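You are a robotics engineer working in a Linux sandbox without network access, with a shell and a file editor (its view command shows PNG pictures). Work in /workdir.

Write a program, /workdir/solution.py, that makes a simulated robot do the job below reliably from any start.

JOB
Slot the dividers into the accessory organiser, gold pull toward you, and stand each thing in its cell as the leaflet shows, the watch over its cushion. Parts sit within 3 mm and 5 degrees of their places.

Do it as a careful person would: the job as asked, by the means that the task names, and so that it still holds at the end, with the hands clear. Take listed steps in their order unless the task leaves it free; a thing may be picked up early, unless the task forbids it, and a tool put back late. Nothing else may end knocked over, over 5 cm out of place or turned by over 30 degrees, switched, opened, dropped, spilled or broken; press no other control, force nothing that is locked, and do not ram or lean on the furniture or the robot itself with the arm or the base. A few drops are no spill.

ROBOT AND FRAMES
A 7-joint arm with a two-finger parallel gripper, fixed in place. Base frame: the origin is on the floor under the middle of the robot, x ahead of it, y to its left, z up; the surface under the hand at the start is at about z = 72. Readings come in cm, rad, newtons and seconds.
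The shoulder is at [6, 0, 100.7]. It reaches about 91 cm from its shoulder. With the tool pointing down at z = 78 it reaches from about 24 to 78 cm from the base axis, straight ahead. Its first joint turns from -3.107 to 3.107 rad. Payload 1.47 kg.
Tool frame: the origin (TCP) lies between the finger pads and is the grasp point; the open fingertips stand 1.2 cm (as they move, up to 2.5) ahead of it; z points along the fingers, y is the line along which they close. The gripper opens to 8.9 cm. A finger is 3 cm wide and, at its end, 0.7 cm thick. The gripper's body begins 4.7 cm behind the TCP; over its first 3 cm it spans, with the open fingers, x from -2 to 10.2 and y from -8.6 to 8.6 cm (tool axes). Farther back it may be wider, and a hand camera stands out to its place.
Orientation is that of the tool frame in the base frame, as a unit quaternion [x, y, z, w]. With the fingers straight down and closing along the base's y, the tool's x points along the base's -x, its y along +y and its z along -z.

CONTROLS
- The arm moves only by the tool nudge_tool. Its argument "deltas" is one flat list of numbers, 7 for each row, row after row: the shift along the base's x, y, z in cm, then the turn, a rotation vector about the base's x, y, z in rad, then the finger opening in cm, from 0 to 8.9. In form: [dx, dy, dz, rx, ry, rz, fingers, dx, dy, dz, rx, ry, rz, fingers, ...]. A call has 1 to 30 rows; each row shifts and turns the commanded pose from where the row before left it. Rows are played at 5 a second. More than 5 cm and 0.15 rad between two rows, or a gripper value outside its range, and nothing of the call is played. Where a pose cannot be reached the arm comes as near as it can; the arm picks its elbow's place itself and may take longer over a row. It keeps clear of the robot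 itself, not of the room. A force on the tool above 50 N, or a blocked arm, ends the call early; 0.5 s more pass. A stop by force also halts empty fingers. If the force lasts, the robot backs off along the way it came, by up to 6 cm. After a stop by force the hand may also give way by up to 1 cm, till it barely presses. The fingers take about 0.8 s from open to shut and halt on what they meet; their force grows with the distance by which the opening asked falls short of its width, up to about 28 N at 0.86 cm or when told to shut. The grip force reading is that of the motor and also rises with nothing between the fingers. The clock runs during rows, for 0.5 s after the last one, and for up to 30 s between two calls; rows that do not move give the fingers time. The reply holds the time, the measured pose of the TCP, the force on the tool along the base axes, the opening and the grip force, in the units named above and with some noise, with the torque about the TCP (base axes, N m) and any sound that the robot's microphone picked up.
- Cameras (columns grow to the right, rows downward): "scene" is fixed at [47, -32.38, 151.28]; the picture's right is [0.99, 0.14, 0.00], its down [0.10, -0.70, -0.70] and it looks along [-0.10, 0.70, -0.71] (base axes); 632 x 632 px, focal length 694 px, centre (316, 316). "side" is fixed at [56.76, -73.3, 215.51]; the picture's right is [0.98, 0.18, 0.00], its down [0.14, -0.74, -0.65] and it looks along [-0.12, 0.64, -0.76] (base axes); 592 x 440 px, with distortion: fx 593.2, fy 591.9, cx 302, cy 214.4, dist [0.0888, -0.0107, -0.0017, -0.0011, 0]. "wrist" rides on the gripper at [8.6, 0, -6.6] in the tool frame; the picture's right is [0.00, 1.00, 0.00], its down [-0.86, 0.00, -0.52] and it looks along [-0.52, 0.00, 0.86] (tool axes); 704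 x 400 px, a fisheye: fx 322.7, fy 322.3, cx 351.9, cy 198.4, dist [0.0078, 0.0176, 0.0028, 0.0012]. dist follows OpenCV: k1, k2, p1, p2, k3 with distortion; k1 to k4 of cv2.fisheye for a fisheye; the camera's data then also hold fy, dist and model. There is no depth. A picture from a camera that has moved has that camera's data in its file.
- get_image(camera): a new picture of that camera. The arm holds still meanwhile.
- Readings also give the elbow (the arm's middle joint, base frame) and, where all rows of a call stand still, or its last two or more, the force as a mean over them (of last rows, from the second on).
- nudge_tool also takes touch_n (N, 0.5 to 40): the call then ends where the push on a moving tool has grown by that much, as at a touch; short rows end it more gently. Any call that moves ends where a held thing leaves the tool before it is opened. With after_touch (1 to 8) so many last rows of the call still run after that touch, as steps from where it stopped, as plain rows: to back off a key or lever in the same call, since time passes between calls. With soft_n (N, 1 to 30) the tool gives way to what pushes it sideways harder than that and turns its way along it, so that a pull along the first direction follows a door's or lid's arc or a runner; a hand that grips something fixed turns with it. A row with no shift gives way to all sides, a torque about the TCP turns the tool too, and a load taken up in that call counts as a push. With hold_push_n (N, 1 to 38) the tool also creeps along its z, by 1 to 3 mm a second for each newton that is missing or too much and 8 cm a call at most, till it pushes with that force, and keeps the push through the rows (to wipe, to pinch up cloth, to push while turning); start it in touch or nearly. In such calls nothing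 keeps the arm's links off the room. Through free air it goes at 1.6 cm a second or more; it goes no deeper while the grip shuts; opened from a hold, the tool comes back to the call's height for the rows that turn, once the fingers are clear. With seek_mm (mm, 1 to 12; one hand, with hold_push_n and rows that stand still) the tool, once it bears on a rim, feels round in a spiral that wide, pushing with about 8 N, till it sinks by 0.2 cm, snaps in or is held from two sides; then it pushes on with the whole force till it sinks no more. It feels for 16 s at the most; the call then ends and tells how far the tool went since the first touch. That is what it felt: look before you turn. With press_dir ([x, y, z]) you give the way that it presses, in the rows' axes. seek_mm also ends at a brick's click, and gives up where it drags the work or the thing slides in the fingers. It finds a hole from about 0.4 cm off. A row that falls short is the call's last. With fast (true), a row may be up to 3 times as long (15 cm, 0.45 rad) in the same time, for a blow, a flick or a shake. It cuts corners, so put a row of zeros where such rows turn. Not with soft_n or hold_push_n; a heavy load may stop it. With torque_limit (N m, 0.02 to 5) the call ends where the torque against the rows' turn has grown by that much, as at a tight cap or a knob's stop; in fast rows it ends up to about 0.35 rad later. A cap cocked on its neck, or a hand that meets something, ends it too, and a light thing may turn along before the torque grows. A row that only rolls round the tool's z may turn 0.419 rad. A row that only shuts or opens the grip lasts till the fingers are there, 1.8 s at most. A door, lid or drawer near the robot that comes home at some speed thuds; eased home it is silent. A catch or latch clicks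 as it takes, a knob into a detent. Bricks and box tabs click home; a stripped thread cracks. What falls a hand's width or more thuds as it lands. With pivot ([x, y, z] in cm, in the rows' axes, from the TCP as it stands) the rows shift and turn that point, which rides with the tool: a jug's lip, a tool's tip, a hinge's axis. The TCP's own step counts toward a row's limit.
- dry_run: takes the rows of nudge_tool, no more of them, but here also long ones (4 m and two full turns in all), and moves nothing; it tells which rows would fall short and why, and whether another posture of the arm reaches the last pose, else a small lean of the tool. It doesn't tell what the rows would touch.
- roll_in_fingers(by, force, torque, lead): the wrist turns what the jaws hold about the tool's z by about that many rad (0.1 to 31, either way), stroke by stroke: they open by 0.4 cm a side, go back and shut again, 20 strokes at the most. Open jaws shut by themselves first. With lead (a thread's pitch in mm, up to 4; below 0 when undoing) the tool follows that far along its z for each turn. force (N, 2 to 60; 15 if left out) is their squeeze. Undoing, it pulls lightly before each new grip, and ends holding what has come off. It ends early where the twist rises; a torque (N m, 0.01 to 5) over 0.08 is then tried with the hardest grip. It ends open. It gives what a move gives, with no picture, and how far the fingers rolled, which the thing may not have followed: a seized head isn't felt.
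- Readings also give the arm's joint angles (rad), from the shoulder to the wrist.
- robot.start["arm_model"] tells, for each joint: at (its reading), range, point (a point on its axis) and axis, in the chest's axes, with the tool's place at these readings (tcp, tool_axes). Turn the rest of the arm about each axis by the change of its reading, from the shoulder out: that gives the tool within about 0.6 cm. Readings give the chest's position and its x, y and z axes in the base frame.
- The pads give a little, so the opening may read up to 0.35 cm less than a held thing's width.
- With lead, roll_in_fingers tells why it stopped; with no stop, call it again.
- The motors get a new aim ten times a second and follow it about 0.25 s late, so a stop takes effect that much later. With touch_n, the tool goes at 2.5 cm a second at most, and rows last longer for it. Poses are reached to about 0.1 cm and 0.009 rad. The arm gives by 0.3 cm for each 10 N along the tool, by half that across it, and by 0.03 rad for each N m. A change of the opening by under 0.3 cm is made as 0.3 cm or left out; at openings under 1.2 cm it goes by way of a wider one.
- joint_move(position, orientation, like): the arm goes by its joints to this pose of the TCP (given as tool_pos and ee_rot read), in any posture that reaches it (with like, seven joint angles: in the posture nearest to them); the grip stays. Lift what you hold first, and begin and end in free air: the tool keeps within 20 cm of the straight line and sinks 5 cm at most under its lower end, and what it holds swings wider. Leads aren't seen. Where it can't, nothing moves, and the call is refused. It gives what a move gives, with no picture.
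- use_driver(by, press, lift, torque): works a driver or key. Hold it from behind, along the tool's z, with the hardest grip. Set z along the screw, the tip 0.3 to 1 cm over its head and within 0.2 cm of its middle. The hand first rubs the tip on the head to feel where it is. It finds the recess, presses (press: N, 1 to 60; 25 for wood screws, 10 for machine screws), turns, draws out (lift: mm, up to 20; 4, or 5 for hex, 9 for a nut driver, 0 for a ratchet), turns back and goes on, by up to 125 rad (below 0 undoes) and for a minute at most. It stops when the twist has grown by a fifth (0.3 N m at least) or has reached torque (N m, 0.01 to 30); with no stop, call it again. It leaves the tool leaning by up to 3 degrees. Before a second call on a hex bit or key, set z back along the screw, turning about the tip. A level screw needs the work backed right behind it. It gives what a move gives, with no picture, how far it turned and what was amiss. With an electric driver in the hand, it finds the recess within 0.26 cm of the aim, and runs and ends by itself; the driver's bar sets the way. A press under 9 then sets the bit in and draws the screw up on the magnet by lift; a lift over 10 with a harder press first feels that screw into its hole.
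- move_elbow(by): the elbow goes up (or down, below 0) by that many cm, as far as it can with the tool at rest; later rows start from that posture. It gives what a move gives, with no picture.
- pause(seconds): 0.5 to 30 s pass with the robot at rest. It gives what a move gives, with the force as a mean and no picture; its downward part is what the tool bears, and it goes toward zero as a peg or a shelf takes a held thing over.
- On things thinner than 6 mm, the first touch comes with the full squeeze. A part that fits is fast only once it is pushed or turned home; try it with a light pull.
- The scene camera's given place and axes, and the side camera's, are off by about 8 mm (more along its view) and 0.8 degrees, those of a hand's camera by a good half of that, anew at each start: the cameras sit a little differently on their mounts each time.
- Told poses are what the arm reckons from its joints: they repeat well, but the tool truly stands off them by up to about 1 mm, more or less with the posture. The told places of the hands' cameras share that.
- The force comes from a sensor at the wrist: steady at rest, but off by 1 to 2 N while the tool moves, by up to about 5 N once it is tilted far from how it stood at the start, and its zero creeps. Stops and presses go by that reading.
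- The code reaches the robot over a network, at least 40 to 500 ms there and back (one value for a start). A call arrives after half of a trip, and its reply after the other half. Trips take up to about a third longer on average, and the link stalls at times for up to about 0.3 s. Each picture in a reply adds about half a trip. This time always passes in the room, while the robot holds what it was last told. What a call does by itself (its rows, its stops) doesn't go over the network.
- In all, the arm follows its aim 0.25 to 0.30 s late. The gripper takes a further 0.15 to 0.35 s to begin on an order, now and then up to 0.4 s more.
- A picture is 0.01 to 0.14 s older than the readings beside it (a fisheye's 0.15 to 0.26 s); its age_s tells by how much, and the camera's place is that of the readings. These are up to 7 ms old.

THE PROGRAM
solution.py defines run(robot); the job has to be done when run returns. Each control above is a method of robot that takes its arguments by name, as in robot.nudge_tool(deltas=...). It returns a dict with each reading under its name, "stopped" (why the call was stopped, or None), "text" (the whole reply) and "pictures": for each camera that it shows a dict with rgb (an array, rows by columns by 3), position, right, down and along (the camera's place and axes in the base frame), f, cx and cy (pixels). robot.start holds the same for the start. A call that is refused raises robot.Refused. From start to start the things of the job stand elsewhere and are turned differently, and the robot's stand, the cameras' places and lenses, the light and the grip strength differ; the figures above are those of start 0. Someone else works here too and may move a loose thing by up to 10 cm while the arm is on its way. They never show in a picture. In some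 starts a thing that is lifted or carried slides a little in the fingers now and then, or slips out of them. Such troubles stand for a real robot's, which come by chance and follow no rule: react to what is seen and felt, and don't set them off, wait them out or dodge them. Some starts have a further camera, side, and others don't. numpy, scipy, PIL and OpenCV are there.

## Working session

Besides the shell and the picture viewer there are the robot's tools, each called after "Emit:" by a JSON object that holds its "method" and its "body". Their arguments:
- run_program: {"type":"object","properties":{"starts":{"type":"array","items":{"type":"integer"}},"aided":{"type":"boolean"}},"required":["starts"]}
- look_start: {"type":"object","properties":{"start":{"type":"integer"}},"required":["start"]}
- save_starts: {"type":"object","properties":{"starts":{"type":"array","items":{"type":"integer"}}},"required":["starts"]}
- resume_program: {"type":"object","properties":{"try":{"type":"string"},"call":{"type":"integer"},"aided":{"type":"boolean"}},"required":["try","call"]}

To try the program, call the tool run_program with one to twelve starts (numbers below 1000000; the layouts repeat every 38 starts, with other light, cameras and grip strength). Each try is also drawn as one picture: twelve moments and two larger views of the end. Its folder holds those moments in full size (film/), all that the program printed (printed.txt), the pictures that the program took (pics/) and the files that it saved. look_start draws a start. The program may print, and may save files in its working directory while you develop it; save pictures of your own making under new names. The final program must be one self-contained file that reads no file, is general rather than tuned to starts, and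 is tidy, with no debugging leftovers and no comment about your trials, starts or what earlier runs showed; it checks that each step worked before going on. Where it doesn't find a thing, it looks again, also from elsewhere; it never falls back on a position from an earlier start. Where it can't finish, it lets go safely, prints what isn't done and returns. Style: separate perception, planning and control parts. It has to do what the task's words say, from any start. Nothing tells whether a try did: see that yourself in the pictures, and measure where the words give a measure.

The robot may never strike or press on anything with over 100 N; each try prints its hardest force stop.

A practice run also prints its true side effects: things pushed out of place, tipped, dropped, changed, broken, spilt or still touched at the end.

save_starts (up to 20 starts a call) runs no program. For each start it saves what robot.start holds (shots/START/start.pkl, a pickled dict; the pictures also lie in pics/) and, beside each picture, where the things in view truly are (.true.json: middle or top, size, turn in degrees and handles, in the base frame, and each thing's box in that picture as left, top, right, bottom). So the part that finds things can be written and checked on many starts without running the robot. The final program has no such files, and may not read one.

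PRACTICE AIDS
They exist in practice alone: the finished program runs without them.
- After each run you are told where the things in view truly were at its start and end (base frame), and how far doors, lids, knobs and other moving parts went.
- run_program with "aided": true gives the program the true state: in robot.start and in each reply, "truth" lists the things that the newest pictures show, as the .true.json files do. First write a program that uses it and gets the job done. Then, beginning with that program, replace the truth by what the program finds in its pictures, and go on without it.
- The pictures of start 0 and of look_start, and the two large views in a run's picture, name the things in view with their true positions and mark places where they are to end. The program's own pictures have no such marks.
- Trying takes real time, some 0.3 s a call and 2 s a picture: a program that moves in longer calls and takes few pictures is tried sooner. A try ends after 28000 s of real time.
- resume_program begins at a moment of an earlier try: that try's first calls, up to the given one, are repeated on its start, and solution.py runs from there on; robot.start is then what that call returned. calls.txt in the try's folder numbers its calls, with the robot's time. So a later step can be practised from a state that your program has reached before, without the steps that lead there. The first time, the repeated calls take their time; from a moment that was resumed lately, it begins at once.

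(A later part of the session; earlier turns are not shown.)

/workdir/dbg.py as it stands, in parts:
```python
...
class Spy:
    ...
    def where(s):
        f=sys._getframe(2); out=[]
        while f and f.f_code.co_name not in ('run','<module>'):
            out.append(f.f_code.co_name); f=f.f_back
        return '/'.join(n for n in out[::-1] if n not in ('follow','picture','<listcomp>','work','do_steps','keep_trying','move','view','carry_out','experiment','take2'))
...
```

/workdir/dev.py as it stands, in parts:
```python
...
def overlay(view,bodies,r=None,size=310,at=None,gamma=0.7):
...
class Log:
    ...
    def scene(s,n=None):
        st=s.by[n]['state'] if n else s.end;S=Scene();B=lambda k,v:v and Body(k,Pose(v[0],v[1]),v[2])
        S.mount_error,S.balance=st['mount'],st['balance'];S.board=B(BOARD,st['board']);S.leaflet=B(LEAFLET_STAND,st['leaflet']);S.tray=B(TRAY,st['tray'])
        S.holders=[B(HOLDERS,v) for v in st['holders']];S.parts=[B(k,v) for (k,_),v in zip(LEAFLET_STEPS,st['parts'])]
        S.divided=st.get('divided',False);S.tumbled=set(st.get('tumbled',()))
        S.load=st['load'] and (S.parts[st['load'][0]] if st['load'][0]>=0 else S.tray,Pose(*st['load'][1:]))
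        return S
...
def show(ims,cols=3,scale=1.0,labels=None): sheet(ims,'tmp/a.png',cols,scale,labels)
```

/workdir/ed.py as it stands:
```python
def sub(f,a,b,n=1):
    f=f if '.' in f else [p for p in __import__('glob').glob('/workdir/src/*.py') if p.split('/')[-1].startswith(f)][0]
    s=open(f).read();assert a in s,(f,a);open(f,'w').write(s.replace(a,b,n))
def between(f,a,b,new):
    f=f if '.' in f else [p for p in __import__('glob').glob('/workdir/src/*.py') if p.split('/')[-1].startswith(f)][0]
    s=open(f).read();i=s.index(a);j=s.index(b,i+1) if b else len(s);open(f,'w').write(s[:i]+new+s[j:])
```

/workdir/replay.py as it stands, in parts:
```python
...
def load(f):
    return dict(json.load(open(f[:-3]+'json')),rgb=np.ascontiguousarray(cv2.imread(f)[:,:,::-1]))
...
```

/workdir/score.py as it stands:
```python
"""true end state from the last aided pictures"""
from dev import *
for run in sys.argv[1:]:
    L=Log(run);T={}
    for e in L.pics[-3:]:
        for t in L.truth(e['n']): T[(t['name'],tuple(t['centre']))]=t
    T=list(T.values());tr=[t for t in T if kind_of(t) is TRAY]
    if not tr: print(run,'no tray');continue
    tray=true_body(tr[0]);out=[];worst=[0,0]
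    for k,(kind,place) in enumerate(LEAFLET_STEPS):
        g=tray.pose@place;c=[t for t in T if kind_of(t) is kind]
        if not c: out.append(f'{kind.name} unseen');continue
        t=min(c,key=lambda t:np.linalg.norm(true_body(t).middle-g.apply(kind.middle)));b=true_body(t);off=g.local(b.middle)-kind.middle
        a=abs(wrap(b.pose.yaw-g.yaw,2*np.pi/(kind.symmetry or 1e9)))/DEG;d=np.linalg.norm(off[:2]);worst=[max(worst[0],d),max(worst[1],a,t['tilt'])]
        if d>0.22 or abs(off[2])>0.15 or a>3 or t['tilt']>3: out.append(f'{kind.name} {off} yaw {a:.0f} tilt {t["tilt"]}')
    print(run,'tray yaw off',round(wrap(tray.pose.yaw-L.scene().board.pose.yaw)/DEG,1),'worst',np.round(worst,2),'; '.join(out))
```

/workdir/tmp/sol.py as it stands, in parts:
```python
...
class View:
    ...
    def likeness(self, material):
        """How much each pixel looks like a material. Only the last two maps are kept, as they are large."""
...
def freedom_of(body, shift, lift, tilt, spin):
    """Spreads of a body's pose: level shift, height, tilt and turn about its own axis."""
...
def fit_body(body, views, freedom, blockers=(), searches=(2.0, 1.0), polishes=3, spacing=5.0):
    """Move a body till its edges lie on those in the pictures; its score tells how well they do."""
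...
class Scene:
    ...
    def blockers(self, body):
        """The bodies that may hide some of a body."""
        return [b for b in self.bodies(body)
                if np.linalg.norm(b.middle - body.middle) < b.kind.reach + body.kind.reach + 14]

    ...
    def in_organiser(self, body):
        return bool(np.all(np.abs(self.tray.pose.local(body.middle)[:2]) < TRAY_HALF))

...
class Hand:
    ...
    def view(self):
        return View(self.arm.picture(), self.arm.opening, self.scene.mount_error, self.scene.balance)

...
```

```bash
cd /workdir; python3 score.py runs/028_*; cat lg.sh; sh lg.sh 028_start133 468 484; cat > tmp/a.py <<'E'
import sys;sys.path.insert(0,'/workdir')
from rp import *
L=Log('028_start128');ims=[]
for e in L.pics:
    if e['where']=='place' and e['state']['load'] :
        S=L.scene(e['n']);v=L.view(e['n']);b=S.tray
        if not S.in_organiser(S.load[0]): continue
        fr,bl=freedom_of(b,0.3,0,0,0.02),S.blockers(b);stay,fit=(fit_body(b,[v],fr,bl,s,2) for s in ((),(1.5,)))
        print(e['n'],S.load[0].kind.name,'%.2f %.2f seen %.2f shift %.2f'%(stay.score,fit.score,stay.seen,np.linalg.norm(fit.middle-b.middle)))
        if e['n'] in (411,412,759,760): ims.append(overlay(v,[b],None,0.9))
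V=[L.view(n) for n in L.where('measure_tray')[-3:]];ims+=[overlay(V[2],[],None,0.9,gamma=1),cv2.resize(np.dstack([(255*V[2].likeness('mahogany')).astype('u1')]*3),None,fx=.9,fy=.9)]
show(ims,2)
E
python3 tmp/a.py
```

```text
runs/028_start125 tray yaw off 0.0 worst [0.22 1.  ] 
runs/028_start128 tray yaw off -0.1 worst [0.19 2.  ] 
runs/028_start132 tray yaw off -1.0 worst [0.22 1.  ] navy belt [-0.22 -0.03  0.03] yaw 1 tilt 0
runs/028_start133 tray yaw off 0.7 worst [0.19 0.  ] 
runs/028_start137 tray yaw off -0.0 worst [0.15 1.  ] 
runs/028_start143 tray yaw off 0.1 worst [0.21 1.  ] 
runs/028_start146 tray yaw off 0.2 worst [0.17 1.  ] 
#!/bin/bash
# lg.sh RUN lo hi [pattern]
awk -v lo=$2 -v hi=$3 '/^[0-9]/{n=$1} n>=lo&&n<=hi' runs/$1/log.txt | grep -vE "tidy_posture|search/look|look_all_over" | grep -E "${4:-.}" | sed 's/place\///; s/ rows / r/' | cut -c1-${W:-170}
469 1049s measure/look/travel r7 p 56.15 45.44 86.00 F -0.6 0.2 0.1 M -0.03 -0.09 -0.02 w 8.87 g 0 
471 1051s measure/look/travel r6 p 64.95 33.25 85.94 F -0.7 0.1 0.4 M 0.00 -0.09 0.00 w 8.87 g 0 
    # refit balm pot True score 1.05 mid [63.11, 41.21, 75.15] yaw -45.1 tilt 0.0 (0.1s)
    # transfer balm pot final True cost 1.0 grasp [0.0, 0.0, 5.63] [lee 1.10 open 6.90 lean 0 p [63.11, 41.21, 78.48]] [lee 0.51 open 5.90 lean 0 p [33.79, 44.05, 79.81]]
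473 1060s take/travel r4 p 63.05 41.13 83.28 F -0.5 -0.1 0.1 M 0.03 -0.09 -0.01 w 8.87 g 0 
475 1062s take/grip r1 p 63.05 41.13 83.28 F -0.6 -0.1 0.0 M 0.03 -0.10 -0.01 w 6.88 g 0 
476 1064s take/reach_in/feel r2 p 63.14 41.20 82.51 F -0.5 0.0 0.1 M 0.03 -0.08 -0.01 w 6.88 g 0 
477 1067s take/reach_in/feel r14 p 63.21 41.22 79.38 F -0.5 -0.2 0.9 M 0.03 -0.06 -0.01 w 6.88 g 0 STOP 14
478 1070s take/let_go/go r7 p 63.09 41.23 82.40 F -0.3 0.1 0.3 M 0.01 -0.03 -0.02 w 6.88 g 0 
479 1071s take/let_go/go r1 p 63.07 41.22 83.27 F -0.5 0.3 -0.1 M -0.03 -0.07 -0.01 w 6.88 g 0 
    # TROUBLE ('the fingers met something',)
480 1072s come_clear/go r2 p 63.07 41.22 84.81 F -0.4 0.2 0.1 M -0.02 -0.06 -0.01 w 6.88 g 0 
481 1075s measure/inspect/measure_tray/look/travel r10 p 34.75 57.94 91.40 F -0.7 -0.2 -0.1 M 0.06 -0.11 0.00 w 8.87 g 0 
483 1078s measure/inspect/measure_tray/look/travel r7 p 47.52 45.28 91.36 F -0.6 0.2 0.3 M -0.01 -0.07 -0.01 w 8.87 g 0 
57 long divider 0.49 0.49 seen 0.62 shift 0.06
94 long divider 0.66 0.66 seen 0.60 shift 0.01
134 short divider 0.48 0.62 seen 0.81 shift 0.80
219 short divider 0.65 0.65 seen 0.83 shift 0.04
258 tan belt 0.63 0.63 seen 0.48 shift 0.05
287 scent bottle 0.66 0.66 seen 0.53 shift 0.13
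316 navy belt 0.63 0.63 seen 0.68 shift 0.12
345 red varnish 0.51 0.51 seen 0.76 shift 0.02
412 watch cushion 0.44 0.67 seen 0.74 shift 0.75
446 watch cushion 0.53 0.54 seen 0.72 shift 0.02
465 watch cushion 0.70 0.71 seen 0.49 shift 0.05
469 watch cushion 0.51 0.51 seen 0.72 shift 0.03
591 white varnish 0.59 0.59 seen 0.74 shift 0.03
618 purple ring case 0.65 0.65 seen 0.45 shift 0.04
647 balm pot 0.67 0.67 seen 0.43 shift 0.03
664 balm pot 0.72 0.72 seen 0.26 shift 0.04
668 balm pot 0.69 0.69 seen 0.42 shift 0.04
693 teal ring case 0.74 0.74 seen 0.54 shift 0.09
710 teal ring case 0.82 0.82 seen 0.17 shift 0.04
714 teal ring case 0.78 0.78 seen 0.54 shift 0.16
731 teal ring case 0.80 0.80 seen 0.18 shift 0.06
735 teal ring case 0.57 0.58 seen 0.35 shift 0.06
760 watch 0.60 0.82 seen 0.61 shift 0.78
792 watch 0.65 0.64 seen 0.61 shift 0.03Traceback (most recent call last):
  File "/workdir/tmp/a.py", line 12, in <module>
    show(ims,2)
    ~~~~^^^^^^^
  File "/workdir/dev.py", line 86, in show
    def show(ims,cols=3,scale=1.0,labels=None): sheet(ims,'tmp/a.png',cols,scale,labels)
                                                ~~~~~^^^^^^^^^^^^^^^^^^^^^^^^^^^^^^^^^^^
  File "/workdir/sheet.py", line 9, in sheet
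    cv2.imwrite(name,np.vstack([np.hstack(out[k:k+cols]) for k in range(0,len(out),cols)]))
                     ~~~~~~~~~^^^^^^^^^^^^^^^^^^^^^^^^^^^^^^^^^^^^^^^^^^^^^^^^^^^^^^^^^^^^
    return _nx.concatenate(arrs, 0, dtype=dtype, casting=casting)
           ~~~~~~~~~~~~~~~^^^^^^^^^^^^^^^^^^^^^^^^^^^^^^^^^^^^^^^
ValueError: all the input array dimensions except for the concatenation axis must match exactly, but along dimension 1, the array at index 0 has size 1266 and the array at index 1 has size 1267
```

View /workdir/tmp/a.png

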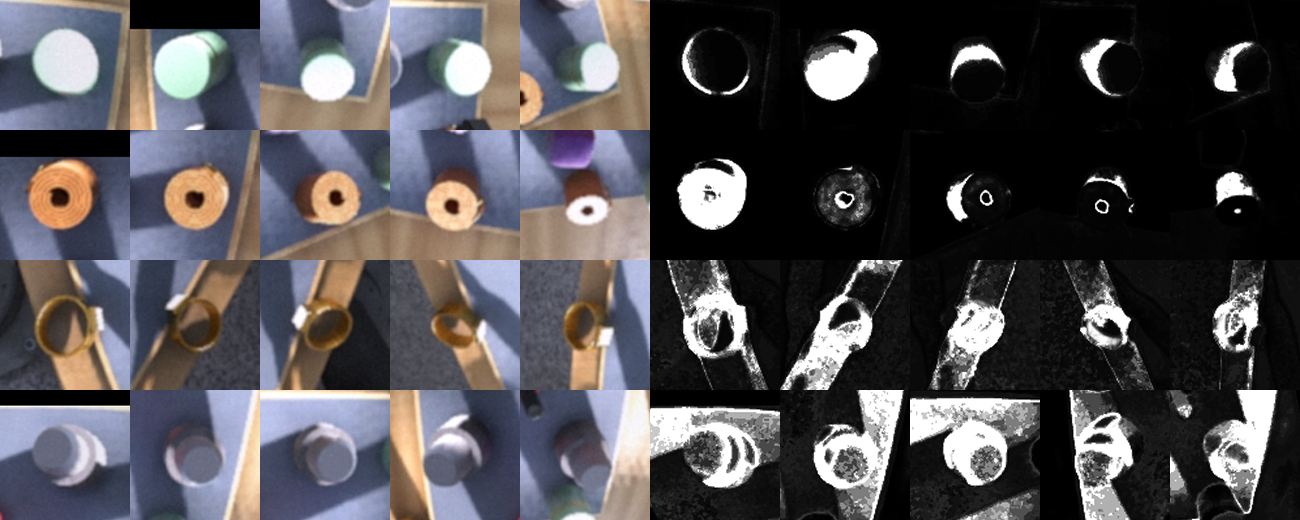

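```bash
cd /workdir && grep -n "def still_there" -A40 src/f_*.py | head -90; wc -l src/*.py; cat build.py
```

```text
67:    def still_there(self, body, view):
68-        """Whether a view leaves no reason to think that a body has moved."""
69-        freedom, blockers = freedom_of(body, 0.3, 0, 0, 0.02), self.blockers(body)
70-        stay, fit = (fit_body(body, [view], freedom, blockers, searches, 2) for searches in ((), (1.5,)))
71-        shifted = np.linalg.norm(fit.middle - body.middle) > 0.5 and fit.score > stay.score + 0.15
72-        return stay.seen < 0.3 or (max(stay.score, fit.score) > 0.3 and not shifted)
73-
74-    def in_organiser(self, body):
75-        return bool(np.all(np.abs(self.tray.pose.local(body.middle)[:2]) < TRAY_HALF))
76-
77-    def calibrate(self, views, shoulder):
78-        """Find the camera's mounting, the board and the leaflet from views all over the table."""
79-        self.mount_error, cloud = calibrate_mount(views)
80-        for view in views:
81-            view.correct(self.mount_error, self.balance)
82-        board = find_board(views, shoulder, self.board.pose.p[2] - BOARD_THICKNESS)
83-        self.balance = felt_colour(views, board)
84-        for view in views:
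85-            view.correct(self.mount_error, self.balance)
86-        self.board = fit_body(board, views, freedom_of(board, 0.7, 0.4, 0, 0.015))
87-        self.leaflet = find_leaflet(views, cloud, self.board)
88-        return self.board.score > FAIR_FIT and self.leaflet is not None
89-
90-    def search(self, views):
91-        """Look through the views for all that is lost."""
92-        if self.tray is None:
93-            tray = Finder(views, self.board).find(TRAY, [self.leaflet])
94-            if tray.score < POOR_FIT:
95-                return
96-            self.tray = tray
97-            while self.packed:
98-                step, pose = self.packed.popitem()
99-                self.parts[step] = Body(LEAFLET_STEPS[step][0], tray.pose @ pose)
100-        finder = Finder(views, self.board, self.tray if self.holders else None)
101-        # Sure finds come first, and pale things last: sunlit felt and other things in the shade can look like them.
102-        steps = sorted(range(len(self.parts)), key=lambda step: LEAFLET_STEPS[step][0].pale)
103-        for least, step in itertools.product((SURE_FIT, POOR_FIT), steps):
104-            if self.parts[step] is None:
105-                part = finder.find(LEAFLET_STEPS[step][0], self.bodies())
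106-                self.parts[step] = part if part.score > max(least, FAIR_FIT * part.kind.plate) else None
107-        if not self.holders:
   171 src/a_geometry.py
   194 src/b_kit.py
   183 src/c_view.py
   201 src/d_fit.py
   338 src/e_find.py
   174 src/f_scene.py
    84 src/g_reach.py
   380 src/h_grasp.py
   180 src/i_plan.py
    87 src/j_arm.py
   370 src/k_job.py
  2362 total
import glob,sys
def text(extra=(),skip=()):
    s=''.join(open(f).read() for f in sorted(glob.glob('/workdir/src/*.py')) if not any(k in f for k in skip))
    return s+''.join('\n\n'+open(f).read() for f in extra)
if __name__=='__main__':
    t=text([a for a in sys.argv[1:] if a.endswith('.py')])
    for a in sys.argv[1:]:
        if a.startswith('DROP='): t=t.replace('DROP=None','DROP=lambda r:'+a[5:])
    compile(t,'s','exec');open('/workdir/solution.py','w').write(t)
```

```bash
cd /workdir && cat src/f_*.py && cat src/k_*.py
```

```text
class Scene:
    """What is known of the table. parts[k] is the part of the leaflet's step k, or None while it is lost."""

    def __init__(self):
        self.mount_error, self.balance = np.zeros(6), np.zeros(3)
        self.board = self.leaflet = self.tray = None
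        self.holders = []
        self.parts = [None] * len(LEAFLET_STEPS)
        self.packed = {}  # while the organiser is lost: the poses in it of the parts that it holds
        self.search_due = False  # something is lost that has not been looked for
        self.divided = False  # all dividers have been seen to sit in their slots
        self.tumbled = set()  # steps whose part may have come to stand on its head
        self.failed_grips = []

    def bodies(self, *without):
        return [b for b in (self.leaflet, self.tray, *self.holders, *self.parts) if b and b not in without]

    def blockers(self, body):
        """The bodies that may hide some of a body."""
        return [b for b in self.bodies(body)
                if np.linalg.norm(b.middle - body.middle) < b.kind.reach + body.kind.reach + 14]

    def goal(self, step):
        return self.tray.pose @ LEAFLET_STEPS[step][1]

    def misfit(self, step):
        """How far a part is from its place, level and in height, and by what angle."""
        part, goal = self.parts[step], self.goal(step)
        off = goal.local(part.middle) - part.kind.middle
        return np.linalg.norm(off[:2]), abs(off[2]), part.pose.gap_to(nearest_alike(part, goal))[1]

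    def in_place(self, step, share=0.9):
        """Whether a part is in its place, to within a share of what the job allows."""
        if self.tray is None or self.parts[step] is None or step in self.tumbled:
            return False
        level, height, angle = self.misfit(step)
        if self.parts[step].kind.plate:  # this near and this deep, it can only be in its slots
            return level < 0.4 and height < 0.4 and angle < 4 * DEG
        return level < 0.3 * share and height < 0.6 and angle < 5 * DEG * share

    def seated(self):
        return [self.parts[step] for step in DIVIDER_STEPS if self.in_place(step)]

    def contents(self):
        return [part for part in self.parts if part and self.tray and self.in_organiser(part)]

    def may_move(self, body):
        return not (self.divided and body.kind.plate)

    def fix_dividers(self):
        """From now on the dividers count as a part of the organiser; the things in the cells will hide them."""
        self.divided = True
        for step in DIVIDER_STEPS:
            self.parts[step].pose = self.goal(step)

    def relocate(self, body, pose):
        """Give a body a new pose; the organiser takes along what it holds."""
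        for part in self.contents() if body is self.tray else ():
            part.pose = pose @ body.pose.inv() @ part.pose
        body.pose = pose

    def pull_faces_robot(self, share=0.9):
        return self.tray is not None and abs(wrap(self.tray.pose.yaw - self.board.pose.yaw)) < 5 * DEG * share

    def still_there(self, body, view):
        """Whether a view leaves no reason to think that a body has moved."""
        freedom, blockers = freedom_of(body, 0.3, 0, 0, 0.02), self.blockers(body)
        stay, fit = (fit_body(body, [view], freedom, blockers, searches, 2) for searches in ((), (1.5,)))
        shifted = np.linalg.norm(fit.middle - body.middle) > 0.5 and fit.score > stay.score + 0.15
        return stay.seen < 0.3 or (max(stay.score, fit.score) > 0.3 and not shifted)

    def in_organiser(self, body):
        return bool(np.all(np.abs(self.tray.pose.local(body.middle)[:2]) < TRAY_HALF))

    def calibrate(self, views, shoulder):
        """Find the camera's mounting, the board and the leaflet from views all over the table."""
        self.mount_error, cloud = calibrate_mount(views)
        for view in views:
            view.correct(self.mount_error, self.balance)
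        board = find_board(views, shoulder, self.board.pose.p[2] - BOARD_THICKNESS)
        self.balance = felt_colour(views, board)
        for view in views:
            view.correct(self.mount_error, self.balance)
        self.board = fit_body(board, views, freedom_of(board, 0.7, 0.4, 0, 0.015))
        self.leaflet = find_leaflet(views, cloud, self.board)
        return self.board.score > FAIR_FIT and self.leaflet is not None

    def search(self, views):
        """Look through the views for all that is lost."""
        if self.tray is None:
            tray = Finder(views, self.board).find(TRAY, [self.leaflet])
            if tray.score < POOR_FIT:
                return
            self.tray = tray
            while self.packed:
                step, pose = self.packed.popitem()
                self.parts[step] = Body(LEAFLET_STEPS[step][0], tray.pose @ pose)
        finder = Finder(views, self.board, self.tray if self.holders else None)
        # Sure finds come first, and pale things last: sunlit felt and other things in the shade can look like them.
        steps = sorted(range(len(self.parts)), key=lambda step: LEAFLET_STEPS[step][0].pale)
        for least, step in itertools.product((SURE_FIT, POOR_FIT), steps):
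            if self.parts[step] is None:
                part = finder.find(LEAFLET_STEPS[step][0], self.bodies())
                self.parts[step] = part if part.score > max(least, FAIR_FIT * part.kind.plate) else None
        if not self.holders:
            self.holders = [Body(HOLDERS, part.pose) for part in self.parts if part and part.kind.plate]
        self.search_due = False

    def refit(self, body, views, thorough=False):
        """Measure a body afresh near where it was. Tells whether the views show it there."""
        blockers = self.blockers(body)
        fit = fit_body(body, views, loose(body, 0.7), blockers, (2.5, 1.2), 3, 4.0)
        if thorough:
            fit = self.second_look(body, fit, views, blockers)
        fit = stand_level(fit, views, blockers)
        if fit.score > POOR_FIT:
            pose = align_coil(fit, views) if body.kind.coiled else fit.pose
            self.relocate(body, pose.shifted(max(depth_in_ground(self.board, fit) - 0.05, 0) * Z))
            body.score = fit.score
        return fit.score > POOR_FIT

    def second_look(self, body, fit, views, blockers):
        """Try the other ways in which a part may rest at its spot, and settle which way it faces."""
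        step = self.parts.index(body)
        if fit.kind.plate and fit.pose.tilt < 15 * DEG:
            return fit
        if fit.score < (1.0 if fit.kind.plate else SURE_FIT):
            finder, foot = Finder(views, self.board, self.tray), fit.pose.apply(fit.kind.points)[:, 2].min()
            place = Pose.flat(*fit.middle, np.arctan2(fit.pose.R[1, 0], fit.pose.R[0, 0]))
            others = [finder.fit_at(fit.kind, Spot(1.0, place, lying), foot, blockers)
                      for lying in {False, fit.kind.plate}]
            fit = max(fit, *others, key=credit)
        fit = face_right_way(fit, views, blockers)
        if fit.kind.drum and (step in self.tumbled or fit.pose.tilt > 35 * DEG):
            fit = right_way_up(fit, views, blockers)
            # Only in the open do the views show well enough which end is up.
            self.tumbled.add(step)
            if fit.pose.tilt < 35 * DEG and not self.in_organiser(fit):
                self.tumbled.remove(step)
        return fit

    def check_others(self, views, *without):
        """Follow up every body that the views should show plainly and that is no longer where it was."""
        for body in (self.tray, *self.parts):
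            if body in self.bodies(*without) and self.may_move(body):
                near = [v for v in views if np.linalg.norm(v.eye - body.middle) < 35 + body.kind.reach]
                fit = fit_body(body, near, loose(body, 0.3), self.blockers(body), (), 1)
                if fit.seen > 0.8 and fit.score < POOR_FIT and not self.refit(body, near):
                    self.lose(body)

    def note_failed_grip(self, body, tool):
        """When a second grip at a spot fails, the body probably lies otherwise than it seemed."""
        if sum(np.linalg.norm(other.p - body.middle) < body.kind.reach + 4 for other in self.failed_grips) % 2:
            self.lose(body)
        self.failed_grips.append(tool)

    def lose(self, body, dropped=False):
        if body is self.tray:
            self.packed = {self.parts.index(part): body.pose.inv() @ part.pose for part in self.contents()}
            self.tray = None
        elif dropped and body.kind.drum:
            self.tumbled.add(self.parts.index(body))
        self.parts = [None if part is body or step in self.packed else part for step, part in enumerate(self.parts)]
        self.search_due = True


def nearest_alike(body, pose):
    """Of the poses in which the body looks the same as at the given one, the nearest to its own."""
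    spin = (pose.inv() @ body.pose).yaw
    if body.kind.symmetry:
        spin -= wrap(spin, 2 * np.pi / body.kind.symmetry)
    return pose @ Pose.flat(0, 0, 0, spin)


@dataclass
class Load:
    """A body between the fingers."""
    body: Body
    held: Pose  # its pose in the tool frame
    width: float  # what the opening reads while it is there
    site: Site  # where it was taken from
    tool: Pose
    opening: float


class Eyes:
    """Takes the hand's camera round the table and keeps the scene up to date."""

    def __init__(self, hand, scene, planner):
        self.hand, self.scene, self.planner = hand, scene, planner
        self.searches = 0
        self.tray_in_doubt = False

    def look(self, poses):
        views = []
        for pose in poses:
            self.hand.travel(pose, FULL_OPENING)
            self.hand.tidy_posture()
            views.append(self.hand.view())
        return views

    def look_all_over(self):
        """Views of the whole table, each time from other places."""
        shift = ((0, 0), (5, 5), (-4, -5))[self.searches % 3]
        self.searches += 1
        return self.look(self.planner.survey_poses(shift))

    def survey(self, pictures):
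        scene, shoulder = self.scene, self.planner.kinematics.shoulder
        fixed_views = [View(picture) for camera, picture in pictures.items() if camera != 'wrist']
        scene.board = find_board(fixed_views, shoulder, TABLE_HEIGHT)
        for _ in range(3):
            views = self.look_all_over()
            if scene.calibrate(views, shoulder):
                return scene.search(views)
        raise Trouble('the board and the leaflet are not found')

    def search(self):
        views = self.look_all_over()
        self.scene.check_others(views)
        self.scene.search(views)

    def measure_tray(self):
        """Find the organiser and measure it from close by. Gives the views."""
        for _ in range(3):
            if self.scene.tray is None:
                self.search()
            if tray := self.scene.tray:
                views = self.look(self.planner.close_views(tray))
                if self.scene.refit(tray, views):
                    self.tray_in_doubt = False
                    return views
                self.scene.lose(tray)
        raise Impasse('the organiser is not found')

    def measure(self, step):
        """Find a step's part and measure it from close by."""
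        scene = self.scene
        for looks_left in (3, 2, 1, 0):
            if scene.parts[step] is None or scene.search_due:
                self.search()
            if scene.tray is None or self.tray_in_doubt:
                self.inspect()
            if part := scene.parts[step]:
                inside = scene.in_organiser(part)
                views = self.look(self.planner.close_views(scene.tray if inside and part.kind.plate else part))
                if inside:
                    scene.refit(scene.tray, views)
                if not scene.refit(part, views, True):
                    scene.lose(part)
                scene.check_others(views, part)
                if scene.parts[step] and scene.tray and not (scene.search_due and looks_left > 1):
                    return part
        raise Impasse('it is not found')

    def inspect(self):
        """Measure the organiser and all that is in it."""
        views = self.measure_tray()
        for part in filter(self.scene.may_move, self.scene.contents()):
            if not self.scene.refit(part, views):
                self.scene.lose(part)


class Hand:
    """Moves about, picks up and sets down, and checks each of these by feel and sight."""

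    def __init__(self, arm, scene, planner):
        self.arm, self.scene, self.planner = arm, scene, planner
        self.load = None
        self.sight_error = np.zeros(3)  # by how much the camera sees things beside their true places
        self.last_put = None

    def view(self):
        return View(self.arm.picture(), self.arm.opening, self.scene.mount_error, self.scene.balance)

    def tidy_posture(self):
        if not self.load and self.planner.roomy(self.arm.pose):
            self.arm.tidy_posture()

    def check_load(self):
        if self.load and self.arm.reading['stopped']:
            self.arm.follow([], 3)
        if self.load and self.arm.opening < self.load.width - 0.25:
            self.scene.lose(self.load.body, dropped=True)
            self.load = None
            raise Trouble('it slipped out of the fingers')

    def move(self, poses, rest=0):
        """Follow poses on which nothing should be in the way."""
        free = self.arm.follow(poses, rest)
        self.check_load()
        if not free:
            raise Trouble('the arm was stopped on its way')

    def go(self, goal, step=2.0):
        self.move(self.planner.kinematics.line(self.arm.aim, goal, step))

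    def travel(self, goal, opening=None):
        """Go to a pose through free air. Tells whether it was reached."""
        arm, load = self.arm, self.load and (self.load.body, self.load.held)
        if opening is not None:
            arm.asked = opening
        for _ in range(2):
            self.move(self.planner.route(arm.aim, goal, max(arm.asked, arm.opening), load), 2)
            if arm.is_at(goal, 0.6):
                return True
            self.tidy_posture()
        return False

    def reach_in(self, contact):
        """Feel the open fingers in round a part. Gives the tool pose at which to shut them, if they got there."""
        arm, tool, grasp = self.arm, contact.tool, contact.grasp
        high, near, deepest = (tool @ Pose(p=depth * Z) for depth in (-4, -0.4 * grasp.sink, grasp.sink))
        if arm.feel(high, 0.5, 5) and arm.feel(near, 0.3, 4) and (not grasp.sink or arm.feel(deepest, 0.06, 3)):
            return deepest if arm.is_at(deepest) else None
        # The fingertips advance as they shut, so they need that much room over what they touched.
        depth = tool.local(arm.pose.p)[2] - 0.03 - fingertip_lead(grasp.width) + fingertip_lead(contact.opening)
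        if depth < (-0.1 if grasp.sink else -0.7):
            return None
        arm.go(tool @ Pose(p=depth * Z))
        return arm.aim

    def take(self, body, site, contact):
        """Grip a body and check that it is between the fingers."""
        arm, width, above = self.arm, contact.grasp.width, site.withdrawn(contact.tool)
        if not self.travel(above, FULL_OPENING):
            self.scene.failed_grips.append(contact.tool)
            raise Trouble('it is out of reach')
        if not self.scene.still_there(body, self.view()):
            raise Trouble('it has moved')
        arm.grip(contact.opening)
        if tool := self.reach_in(contact):
            arm.grip(width - 1)
        if not tool or abs(arm.opening - width + body.kind.give) > min(0.25 + body.kind.give, 0.45 * width):
            self.scene.note_failed_grip(body, contact.tool)
            self.let_go(contact.opening, above)
            raise Trouble('the grip is wrong' if tool else 'the fingers met something')
        depth = contact.tool.local(tool.p)[2]
        self.load = Load(body, (contact.grasp.tool @ Pose(p=depth * Z)).inv(), arm.opening, site, tool, contact.opening)

    def let_go(self, opening, above):
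        arm = self.arm
        if self.load:
            self.scene.relocate(self.load.body, arm.pose @ self.load.held)
        self.load = None
        arm.grip(opening)
        arm.go(arm.aim @ Pose(p=-3 * Z), 0.5)
        arm.go(above)

    def lower(self, rest):
        """Lower the load till it touches. Gives how far above its resting pose the tool then is."""
        arm = self.arm
        if arm.pose.p[2] < rest.p[2] + 1.7 or arm.feel(rest.shifted(1.5 * Z), 0.3, 4):
            arm.feel(rest.shifted(-0.9 * Z), 0.1, 3)
        self.check_load()
        return arm.pose.p[2] - rest.p[2]

    def slot_in(self, rest):
        """Ease a divider into its slots, stepping aside from whatever it meets on the way.

        Heights are those of the tool over its resting pose. The slots' mouths are met at 3 cm and a
        crossing divider's notches at 1.5 cm, or higher by as much as the divider has slid in the fingers.
        """
        arm, axes = self.arm, (rest @ self.load.held).levelled().R
        arm.feel(rest.shifted(5 * Z), 0.4, 4)
        self.move([], 3)
        free, aim, stalls = arm.wrench, rest, 0
        for _ in range(24):
            arm.feel(aim.shifted(-0.8 * Z), 0.1, 2.5)
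            if arm.pose.p[2] < rest.p[2] + 2.2:
                arm.feel(aim.shifted(-0.9 * Z), 0.06, 6.5)
            self.check_load()
            height = arm.pose.p[2] - rest.p[2]
            self.move([arm.aim.shifted(-0.08 * Z)], 3)
            force, torque = (arm.wrench - free).reshape(2, 3) @ axes
            if height < 0.35 or (height < 1.3 and force[2] > 1.5):
                return
            if np.linalg.norm(force) < 0.9:
                continue
            # A load on one end shows as a torque; the slots' slanted mouths push the divider toward their middle.
            push = np.array([force[0] + torque[1] / 0.09, force[1]])
            step = 0.08 * push / max(np.abs(push).max(), 0.8)
            if abs(force[1]) < 0.7:
                stalls += 1
                step[1] += (stalls % 4 == 0) * (0.07 if height > 2.5 else 0.025) * stalls * (-1) ** (stalls // 4)
            offset = np.clip((aim.p - rest.p) @ axes[:, :2] + step, -0.7, 0.7)
            aim = Pose(aim.R, rest.p + axes[:, :2] @ offset).turned(np.clip(2 * torque[2], -0.25, 0.25) * DEG * Z)
            self.move([aim.shifted((height + 0.12) * Z)], 1)
        raise Trouble('it does not go into its slots')

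    def carry_out(self, move):
        body, arm = move.body, self.arm
        self.take(body, move.source, move.take)
        taken, across = self.load.tool, move.put.tool.R[:, 1]
        goal = move.put.tool @ (self.load.held @ move.take.grasp.tool).inv()
        goal = goal.shifted(-across * (across @ self.sight_error))
        self.go(taken.shifted(2.4 * Z), 0.4)
        self.move(self.planner.way_up(arm.aim, move.source.lifted(taken), arm.opening, (body, self.load.held)))
        if not self.travel(move.target.lifted(goal)):
            raise Trouble('its place is out of reach')
        body.pose = arm.pose @ self.load.held
        if self.scene.in_organiser(body) and not self.scene.still_there(self.scene.tray, self.view()):
            raise Trouble('the organiser has moved')
        if move.final and body.kind.plate:
            self.slot_in(goal)
        elif self.lower(goal) > 1.9:
            raise Trouble('something is in the way at its place')
        self.let_go(move.put.opening, move.target.withdrawn(goal))
        self.last_put = (body, body.middle, across) if move.final and not body.kind.plate else None

    def learn_aim(self, part):
        """The pads centre what they set down; if it is then seen beside them, the camera errs by that much."""
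        if self.last_put and self.last_put[0] is part:
            _, middle, across = self.last_put
            seen = across @ (part.middle - middle)
            if abs(seen) < 0.45 and part.pose.tilt < 3 * DEG:
                self.sight_error += 0.5 * across * (seen - across @ self.sight_error)
        self.last_put = None

    def turn_organiser(self, site, contact, lift, tools):
        tray = self.scene.tray
        self.take(tray, site, contact)
        self.go(contact.tool.shifted(lift * Z), 0.3)
        self.move(tools, 1)
        self.lower(tools[-1].shifted(-lift * Z))
        self.let_go(contact.opening, site.withdrawn(self.arm.pose))
        self.scene.relocate(tray, tray.pose.levelled())

    def come_clear(self):
        """After trouble: put back what is held, and rise clear of the table's things."""
        arm, load, safe = self.arm, self.load, self.scene.board.pose.p[2] + CARRY_HEIGHT
        if load and load.body.kind is not TRAY:
            with contextlib.suppress(Trouble):
                self.go(arm.aim.shifted(max(safe - (arm.aim @ load.held).p[2], 0) * Z), 0.6)
                self.travel(load.site.lifted(load.tool))
                self.lower(load.tool)
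                self.let_go(load.opening, load.site.withdrawn(load.tool))
        if self.load:
            arm.feel(arm.aim.shifted((safe - CARRY_HEIGHT - arm.aim.p[2]) * Z), 0.2, 3)
            self.let_go(load.opening, load.site.withdrawn(arm.pose))
        arm.go(arm.aim.shifted(max(safe + 3 - arm.aim.p[2], 0) * Z), 1.0)


class Job:
    """Works through the leaflet's steps, and checks each before the next."""

    def __init__(self, robot):
        self.start, self.scene = robot.start, Scene()
        kinematics = Kinematics(robot.start)
        self.planner, self.arm = Planner(kinematics, self.scene), Arm(robot, kinematics)
        self.hand = Hand(self.arm, self.scene, self.planner)
        self.eyes = Eyes(self.hand, self.scene, self.planner)
        self.touch_ups = [0] * len(LEAFLET_STEPS)

    def keep_trying(self, name, action):
        """Repeat an action till it tells that nothing is left to do."""
        patience = 12
        while patience > 0:
            patience -= 1
            try:
                if action():
                    return True
            except Trouble as trouble:
                print(f'{name}: {trouble}')
                patience -= 5 * isinstance(trouble, Impasse)
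                self.hand.come_clear()
                self.eyes.tray_in_doubt = True
        return False

    def face_organiser(self):
        self.scene.check_others(self.eyes.measure_tray(), self.scene.tray)
        if self.scene.pull_faces_robot(0.6):
            return True
        if self.scene.search_due:
            self.eyes.search()
        if not (turning := self.scene.tray and self.planner.turning()):
            raise Impasse('there is no way to turn it')
        self.hand.turn_organiser(*turning)
        return False

    def place(self, step):
        """Make the next move of a step. Tells whether there is none, or none before an earlier step is redone."""
        scene = self.scene
        self.hand.learn_aim(self.eyes.measure(step))
        if not scene.pull_faces_robot() and self.planner.turning():
            self.face_organiser()
            self.eyes.tray_in_doubt = True
            return False
        awaited = [LEAFLET_STEPS[k][0] for k in self.left_to_do(range(step))]
        if scene.in_place(step, 0.65) or RESTS_ON.get(LEAFLET_STEPS[step][0]) in awaited:
            return True
        if scene.in_place(step):
            self.touch_ups[step] += 1
            if not (move := self.touch_ups[step] <= 2 and self.planner.touch_up(step)):
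                return True
        elif not (move := self.planner.transfer(step)):
            if scene.parts[step].score < SURE_FIT:  # it may be something else, so look for the part afresh
                scene.lose(scene.parts[step])
            raise Impasse('there is no way to move it')
        self.hand.carry_out(move)
        return False

    def left_to_do(self, steps):
        return [step for step in steps if not self.scene.in_place(step)]

    def do_steps(self, steps):
        """Keep doing the earliest step that is not done, till a look at the whole shows that all are."""
        for _ in range(3):
            turns = dict.fromkeys(steps, 3)
            while due := [step for step in self.left_to_do(steps) if turns[step] > 0]:
                step, kind = due[0], LEAFLET_STEPS[due[0]][0]
                done = self.keep_trying(kind.name, partial(self.place, step))
                turns[step] -= 1 if done else 3
                if not done and (kind.plate or kind is CUSHION):  # later steps rest on this one
                    break
            self.eyes.inspect()
            if not self.left_to_do(steps):
                return True
        return False

    def work(self):
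        self.eyes.survey(self.start['pictures'])
        if self.keep_trying(TRAY.name, self.face_organiser) and self.do_steps(DIVIDER_STEPS):
            self.scene.fix_dividers()
            self.do_steps(THING_STEPS)

    def run(self):
        home = self.arm.pose
        try:
            self.work()
            self.hand.travel(home, FULL_OPENING)
        except Trouble as trouble:
            print(trouble)
            self.hand.come_clear()
        undone = [LEAFLET_STEPS[step][0].name for step in self.left_to_do(range(len(LEAFLET_STEPS)))]
        if not self.scene.pull_faces_robot():
            undone.insert(0, 'organiser with its pull toward the robot')
        print('Not in place: ' + ', '.join(undone) if undone else 'Everything is in its place.')


def run(robot):
    Job(robot).run()
```

```bash
cd /workdir && python3 - <<'E'
from ed import *
sub('f_', """        shifted = np.linalg.norm(fit.middle - body.middle) > 0.5 and fit.score > stay.score + 0.15
""", """        slack = 1.0 if body is self.tray else 0.5  # in glare, a wall's inner edge may be taken for its outer one
        shifted = np.linalg.norm(fit.middle - body.middle) > slack and fit.score > stay.score + 0.15
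""")
E
python3 build.py && awk 'length>120' solution.py | wc -l; grep -n -i "debug\|truth\|open(\|\.save\|imwrite\|DROP\b" solution.py; python3 -m pyflakes solution.py 2>&1 | head; wc -l solution.py; free -m; cat chk.py; cat ends.py
```

```text
0
python3.13: No module named pyflakes
2363 solution.py
               total        used        free      shared  buff/cache   available
Mem:            3984         326        3702          13         158        3657
Swap:              0           0           0
"""stdin: per start a line: id, then x y z yaw for tray, 4 dividers, 10 things (order of the reply), board yaw"""
import sys,numpy as np
names='tan scent navy red cushion white purple pot teal watch'.split()
cells=[(-1,1),(0,1),(1,1),(-1,0),(0,0),(1,0),(-1,-1),(0,-1),(1,-1),(0,0)]
zs=[76.2,77.8,76.2,77.8,77.2,77.8,76.5,76.5,76.5,78.3];sym=[360,90,360,0,0,0,90,0,90,360]
w=lambda a,p:(a+p/2)%p-p/2
for line in sys.stdin:
    v=line.replace(',',' ').split()
    if not v: continue
    a=np.array(v[1:-1],float).reshape(15,4);by=float(v[-1]);t=a[0];c,s=np.cos(np.radians(t[3])),np.sin(np.radians(t[3]));R=np.array([[c,-s],[s,c]])
    o=t[:2]+R@(0,0.65);L=(a[:,:2]-o)@R;out=[]
    for k in range(1,5):
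        long=k%2==1;g=np.array([0,3.1*np.sign(L[k,1])]) if long else np.array([3.5*np.sign(L[k,0]),0])
        out.append((f'div{k}',np.linalg.norm(L[k]-g),a[k,2]-75.7,w(a[k,3]-t[3]-(0 if long else 90),180)))
    for k in range(10):
        g=np.array(cells[k])*(7,6.2)+((0,-0.25) if k==9 else 0)
        out.append((names[k],np.linalg.norm(L[5+k]-g),a[5+k,2]-zs[k],w(a[5+k,3]-t[3],sym[k]) if sym[k] else 0))
    m=max(out,key=lambda r:r[1])
    print(v[0],'tray-board yaw',w(t[3]-by,360),'worst %s %.2f cm'%m[:2],'dz %.1f'%max(abs(r[2]) for r in out),'yaw',max(abs(r[3]) for r in out),[f'{r[0]} {r[1]:.2f}' for r in out if r[1]>0.19])
import sys,glob
from PIL import Image
ims=[]
for d in sys.argv[1:]:
    p=sorted(glob.glob(glob.glob(f'runs/*_start{d}')[-1]+'/pics/*wrist.png'))
    ims.append(Image.open(p[-1]).convert('RGB').crop((130,0,574,400)))
W=min(len(ims),3);H=-(-len(ims)//W);m=Image.new('RGB',(444*W,400*H))
for k,i in enumerate(ims): m.paste(i,(444*(k%W),400*(k//W)))
m.save('tmp/ends.png')
```

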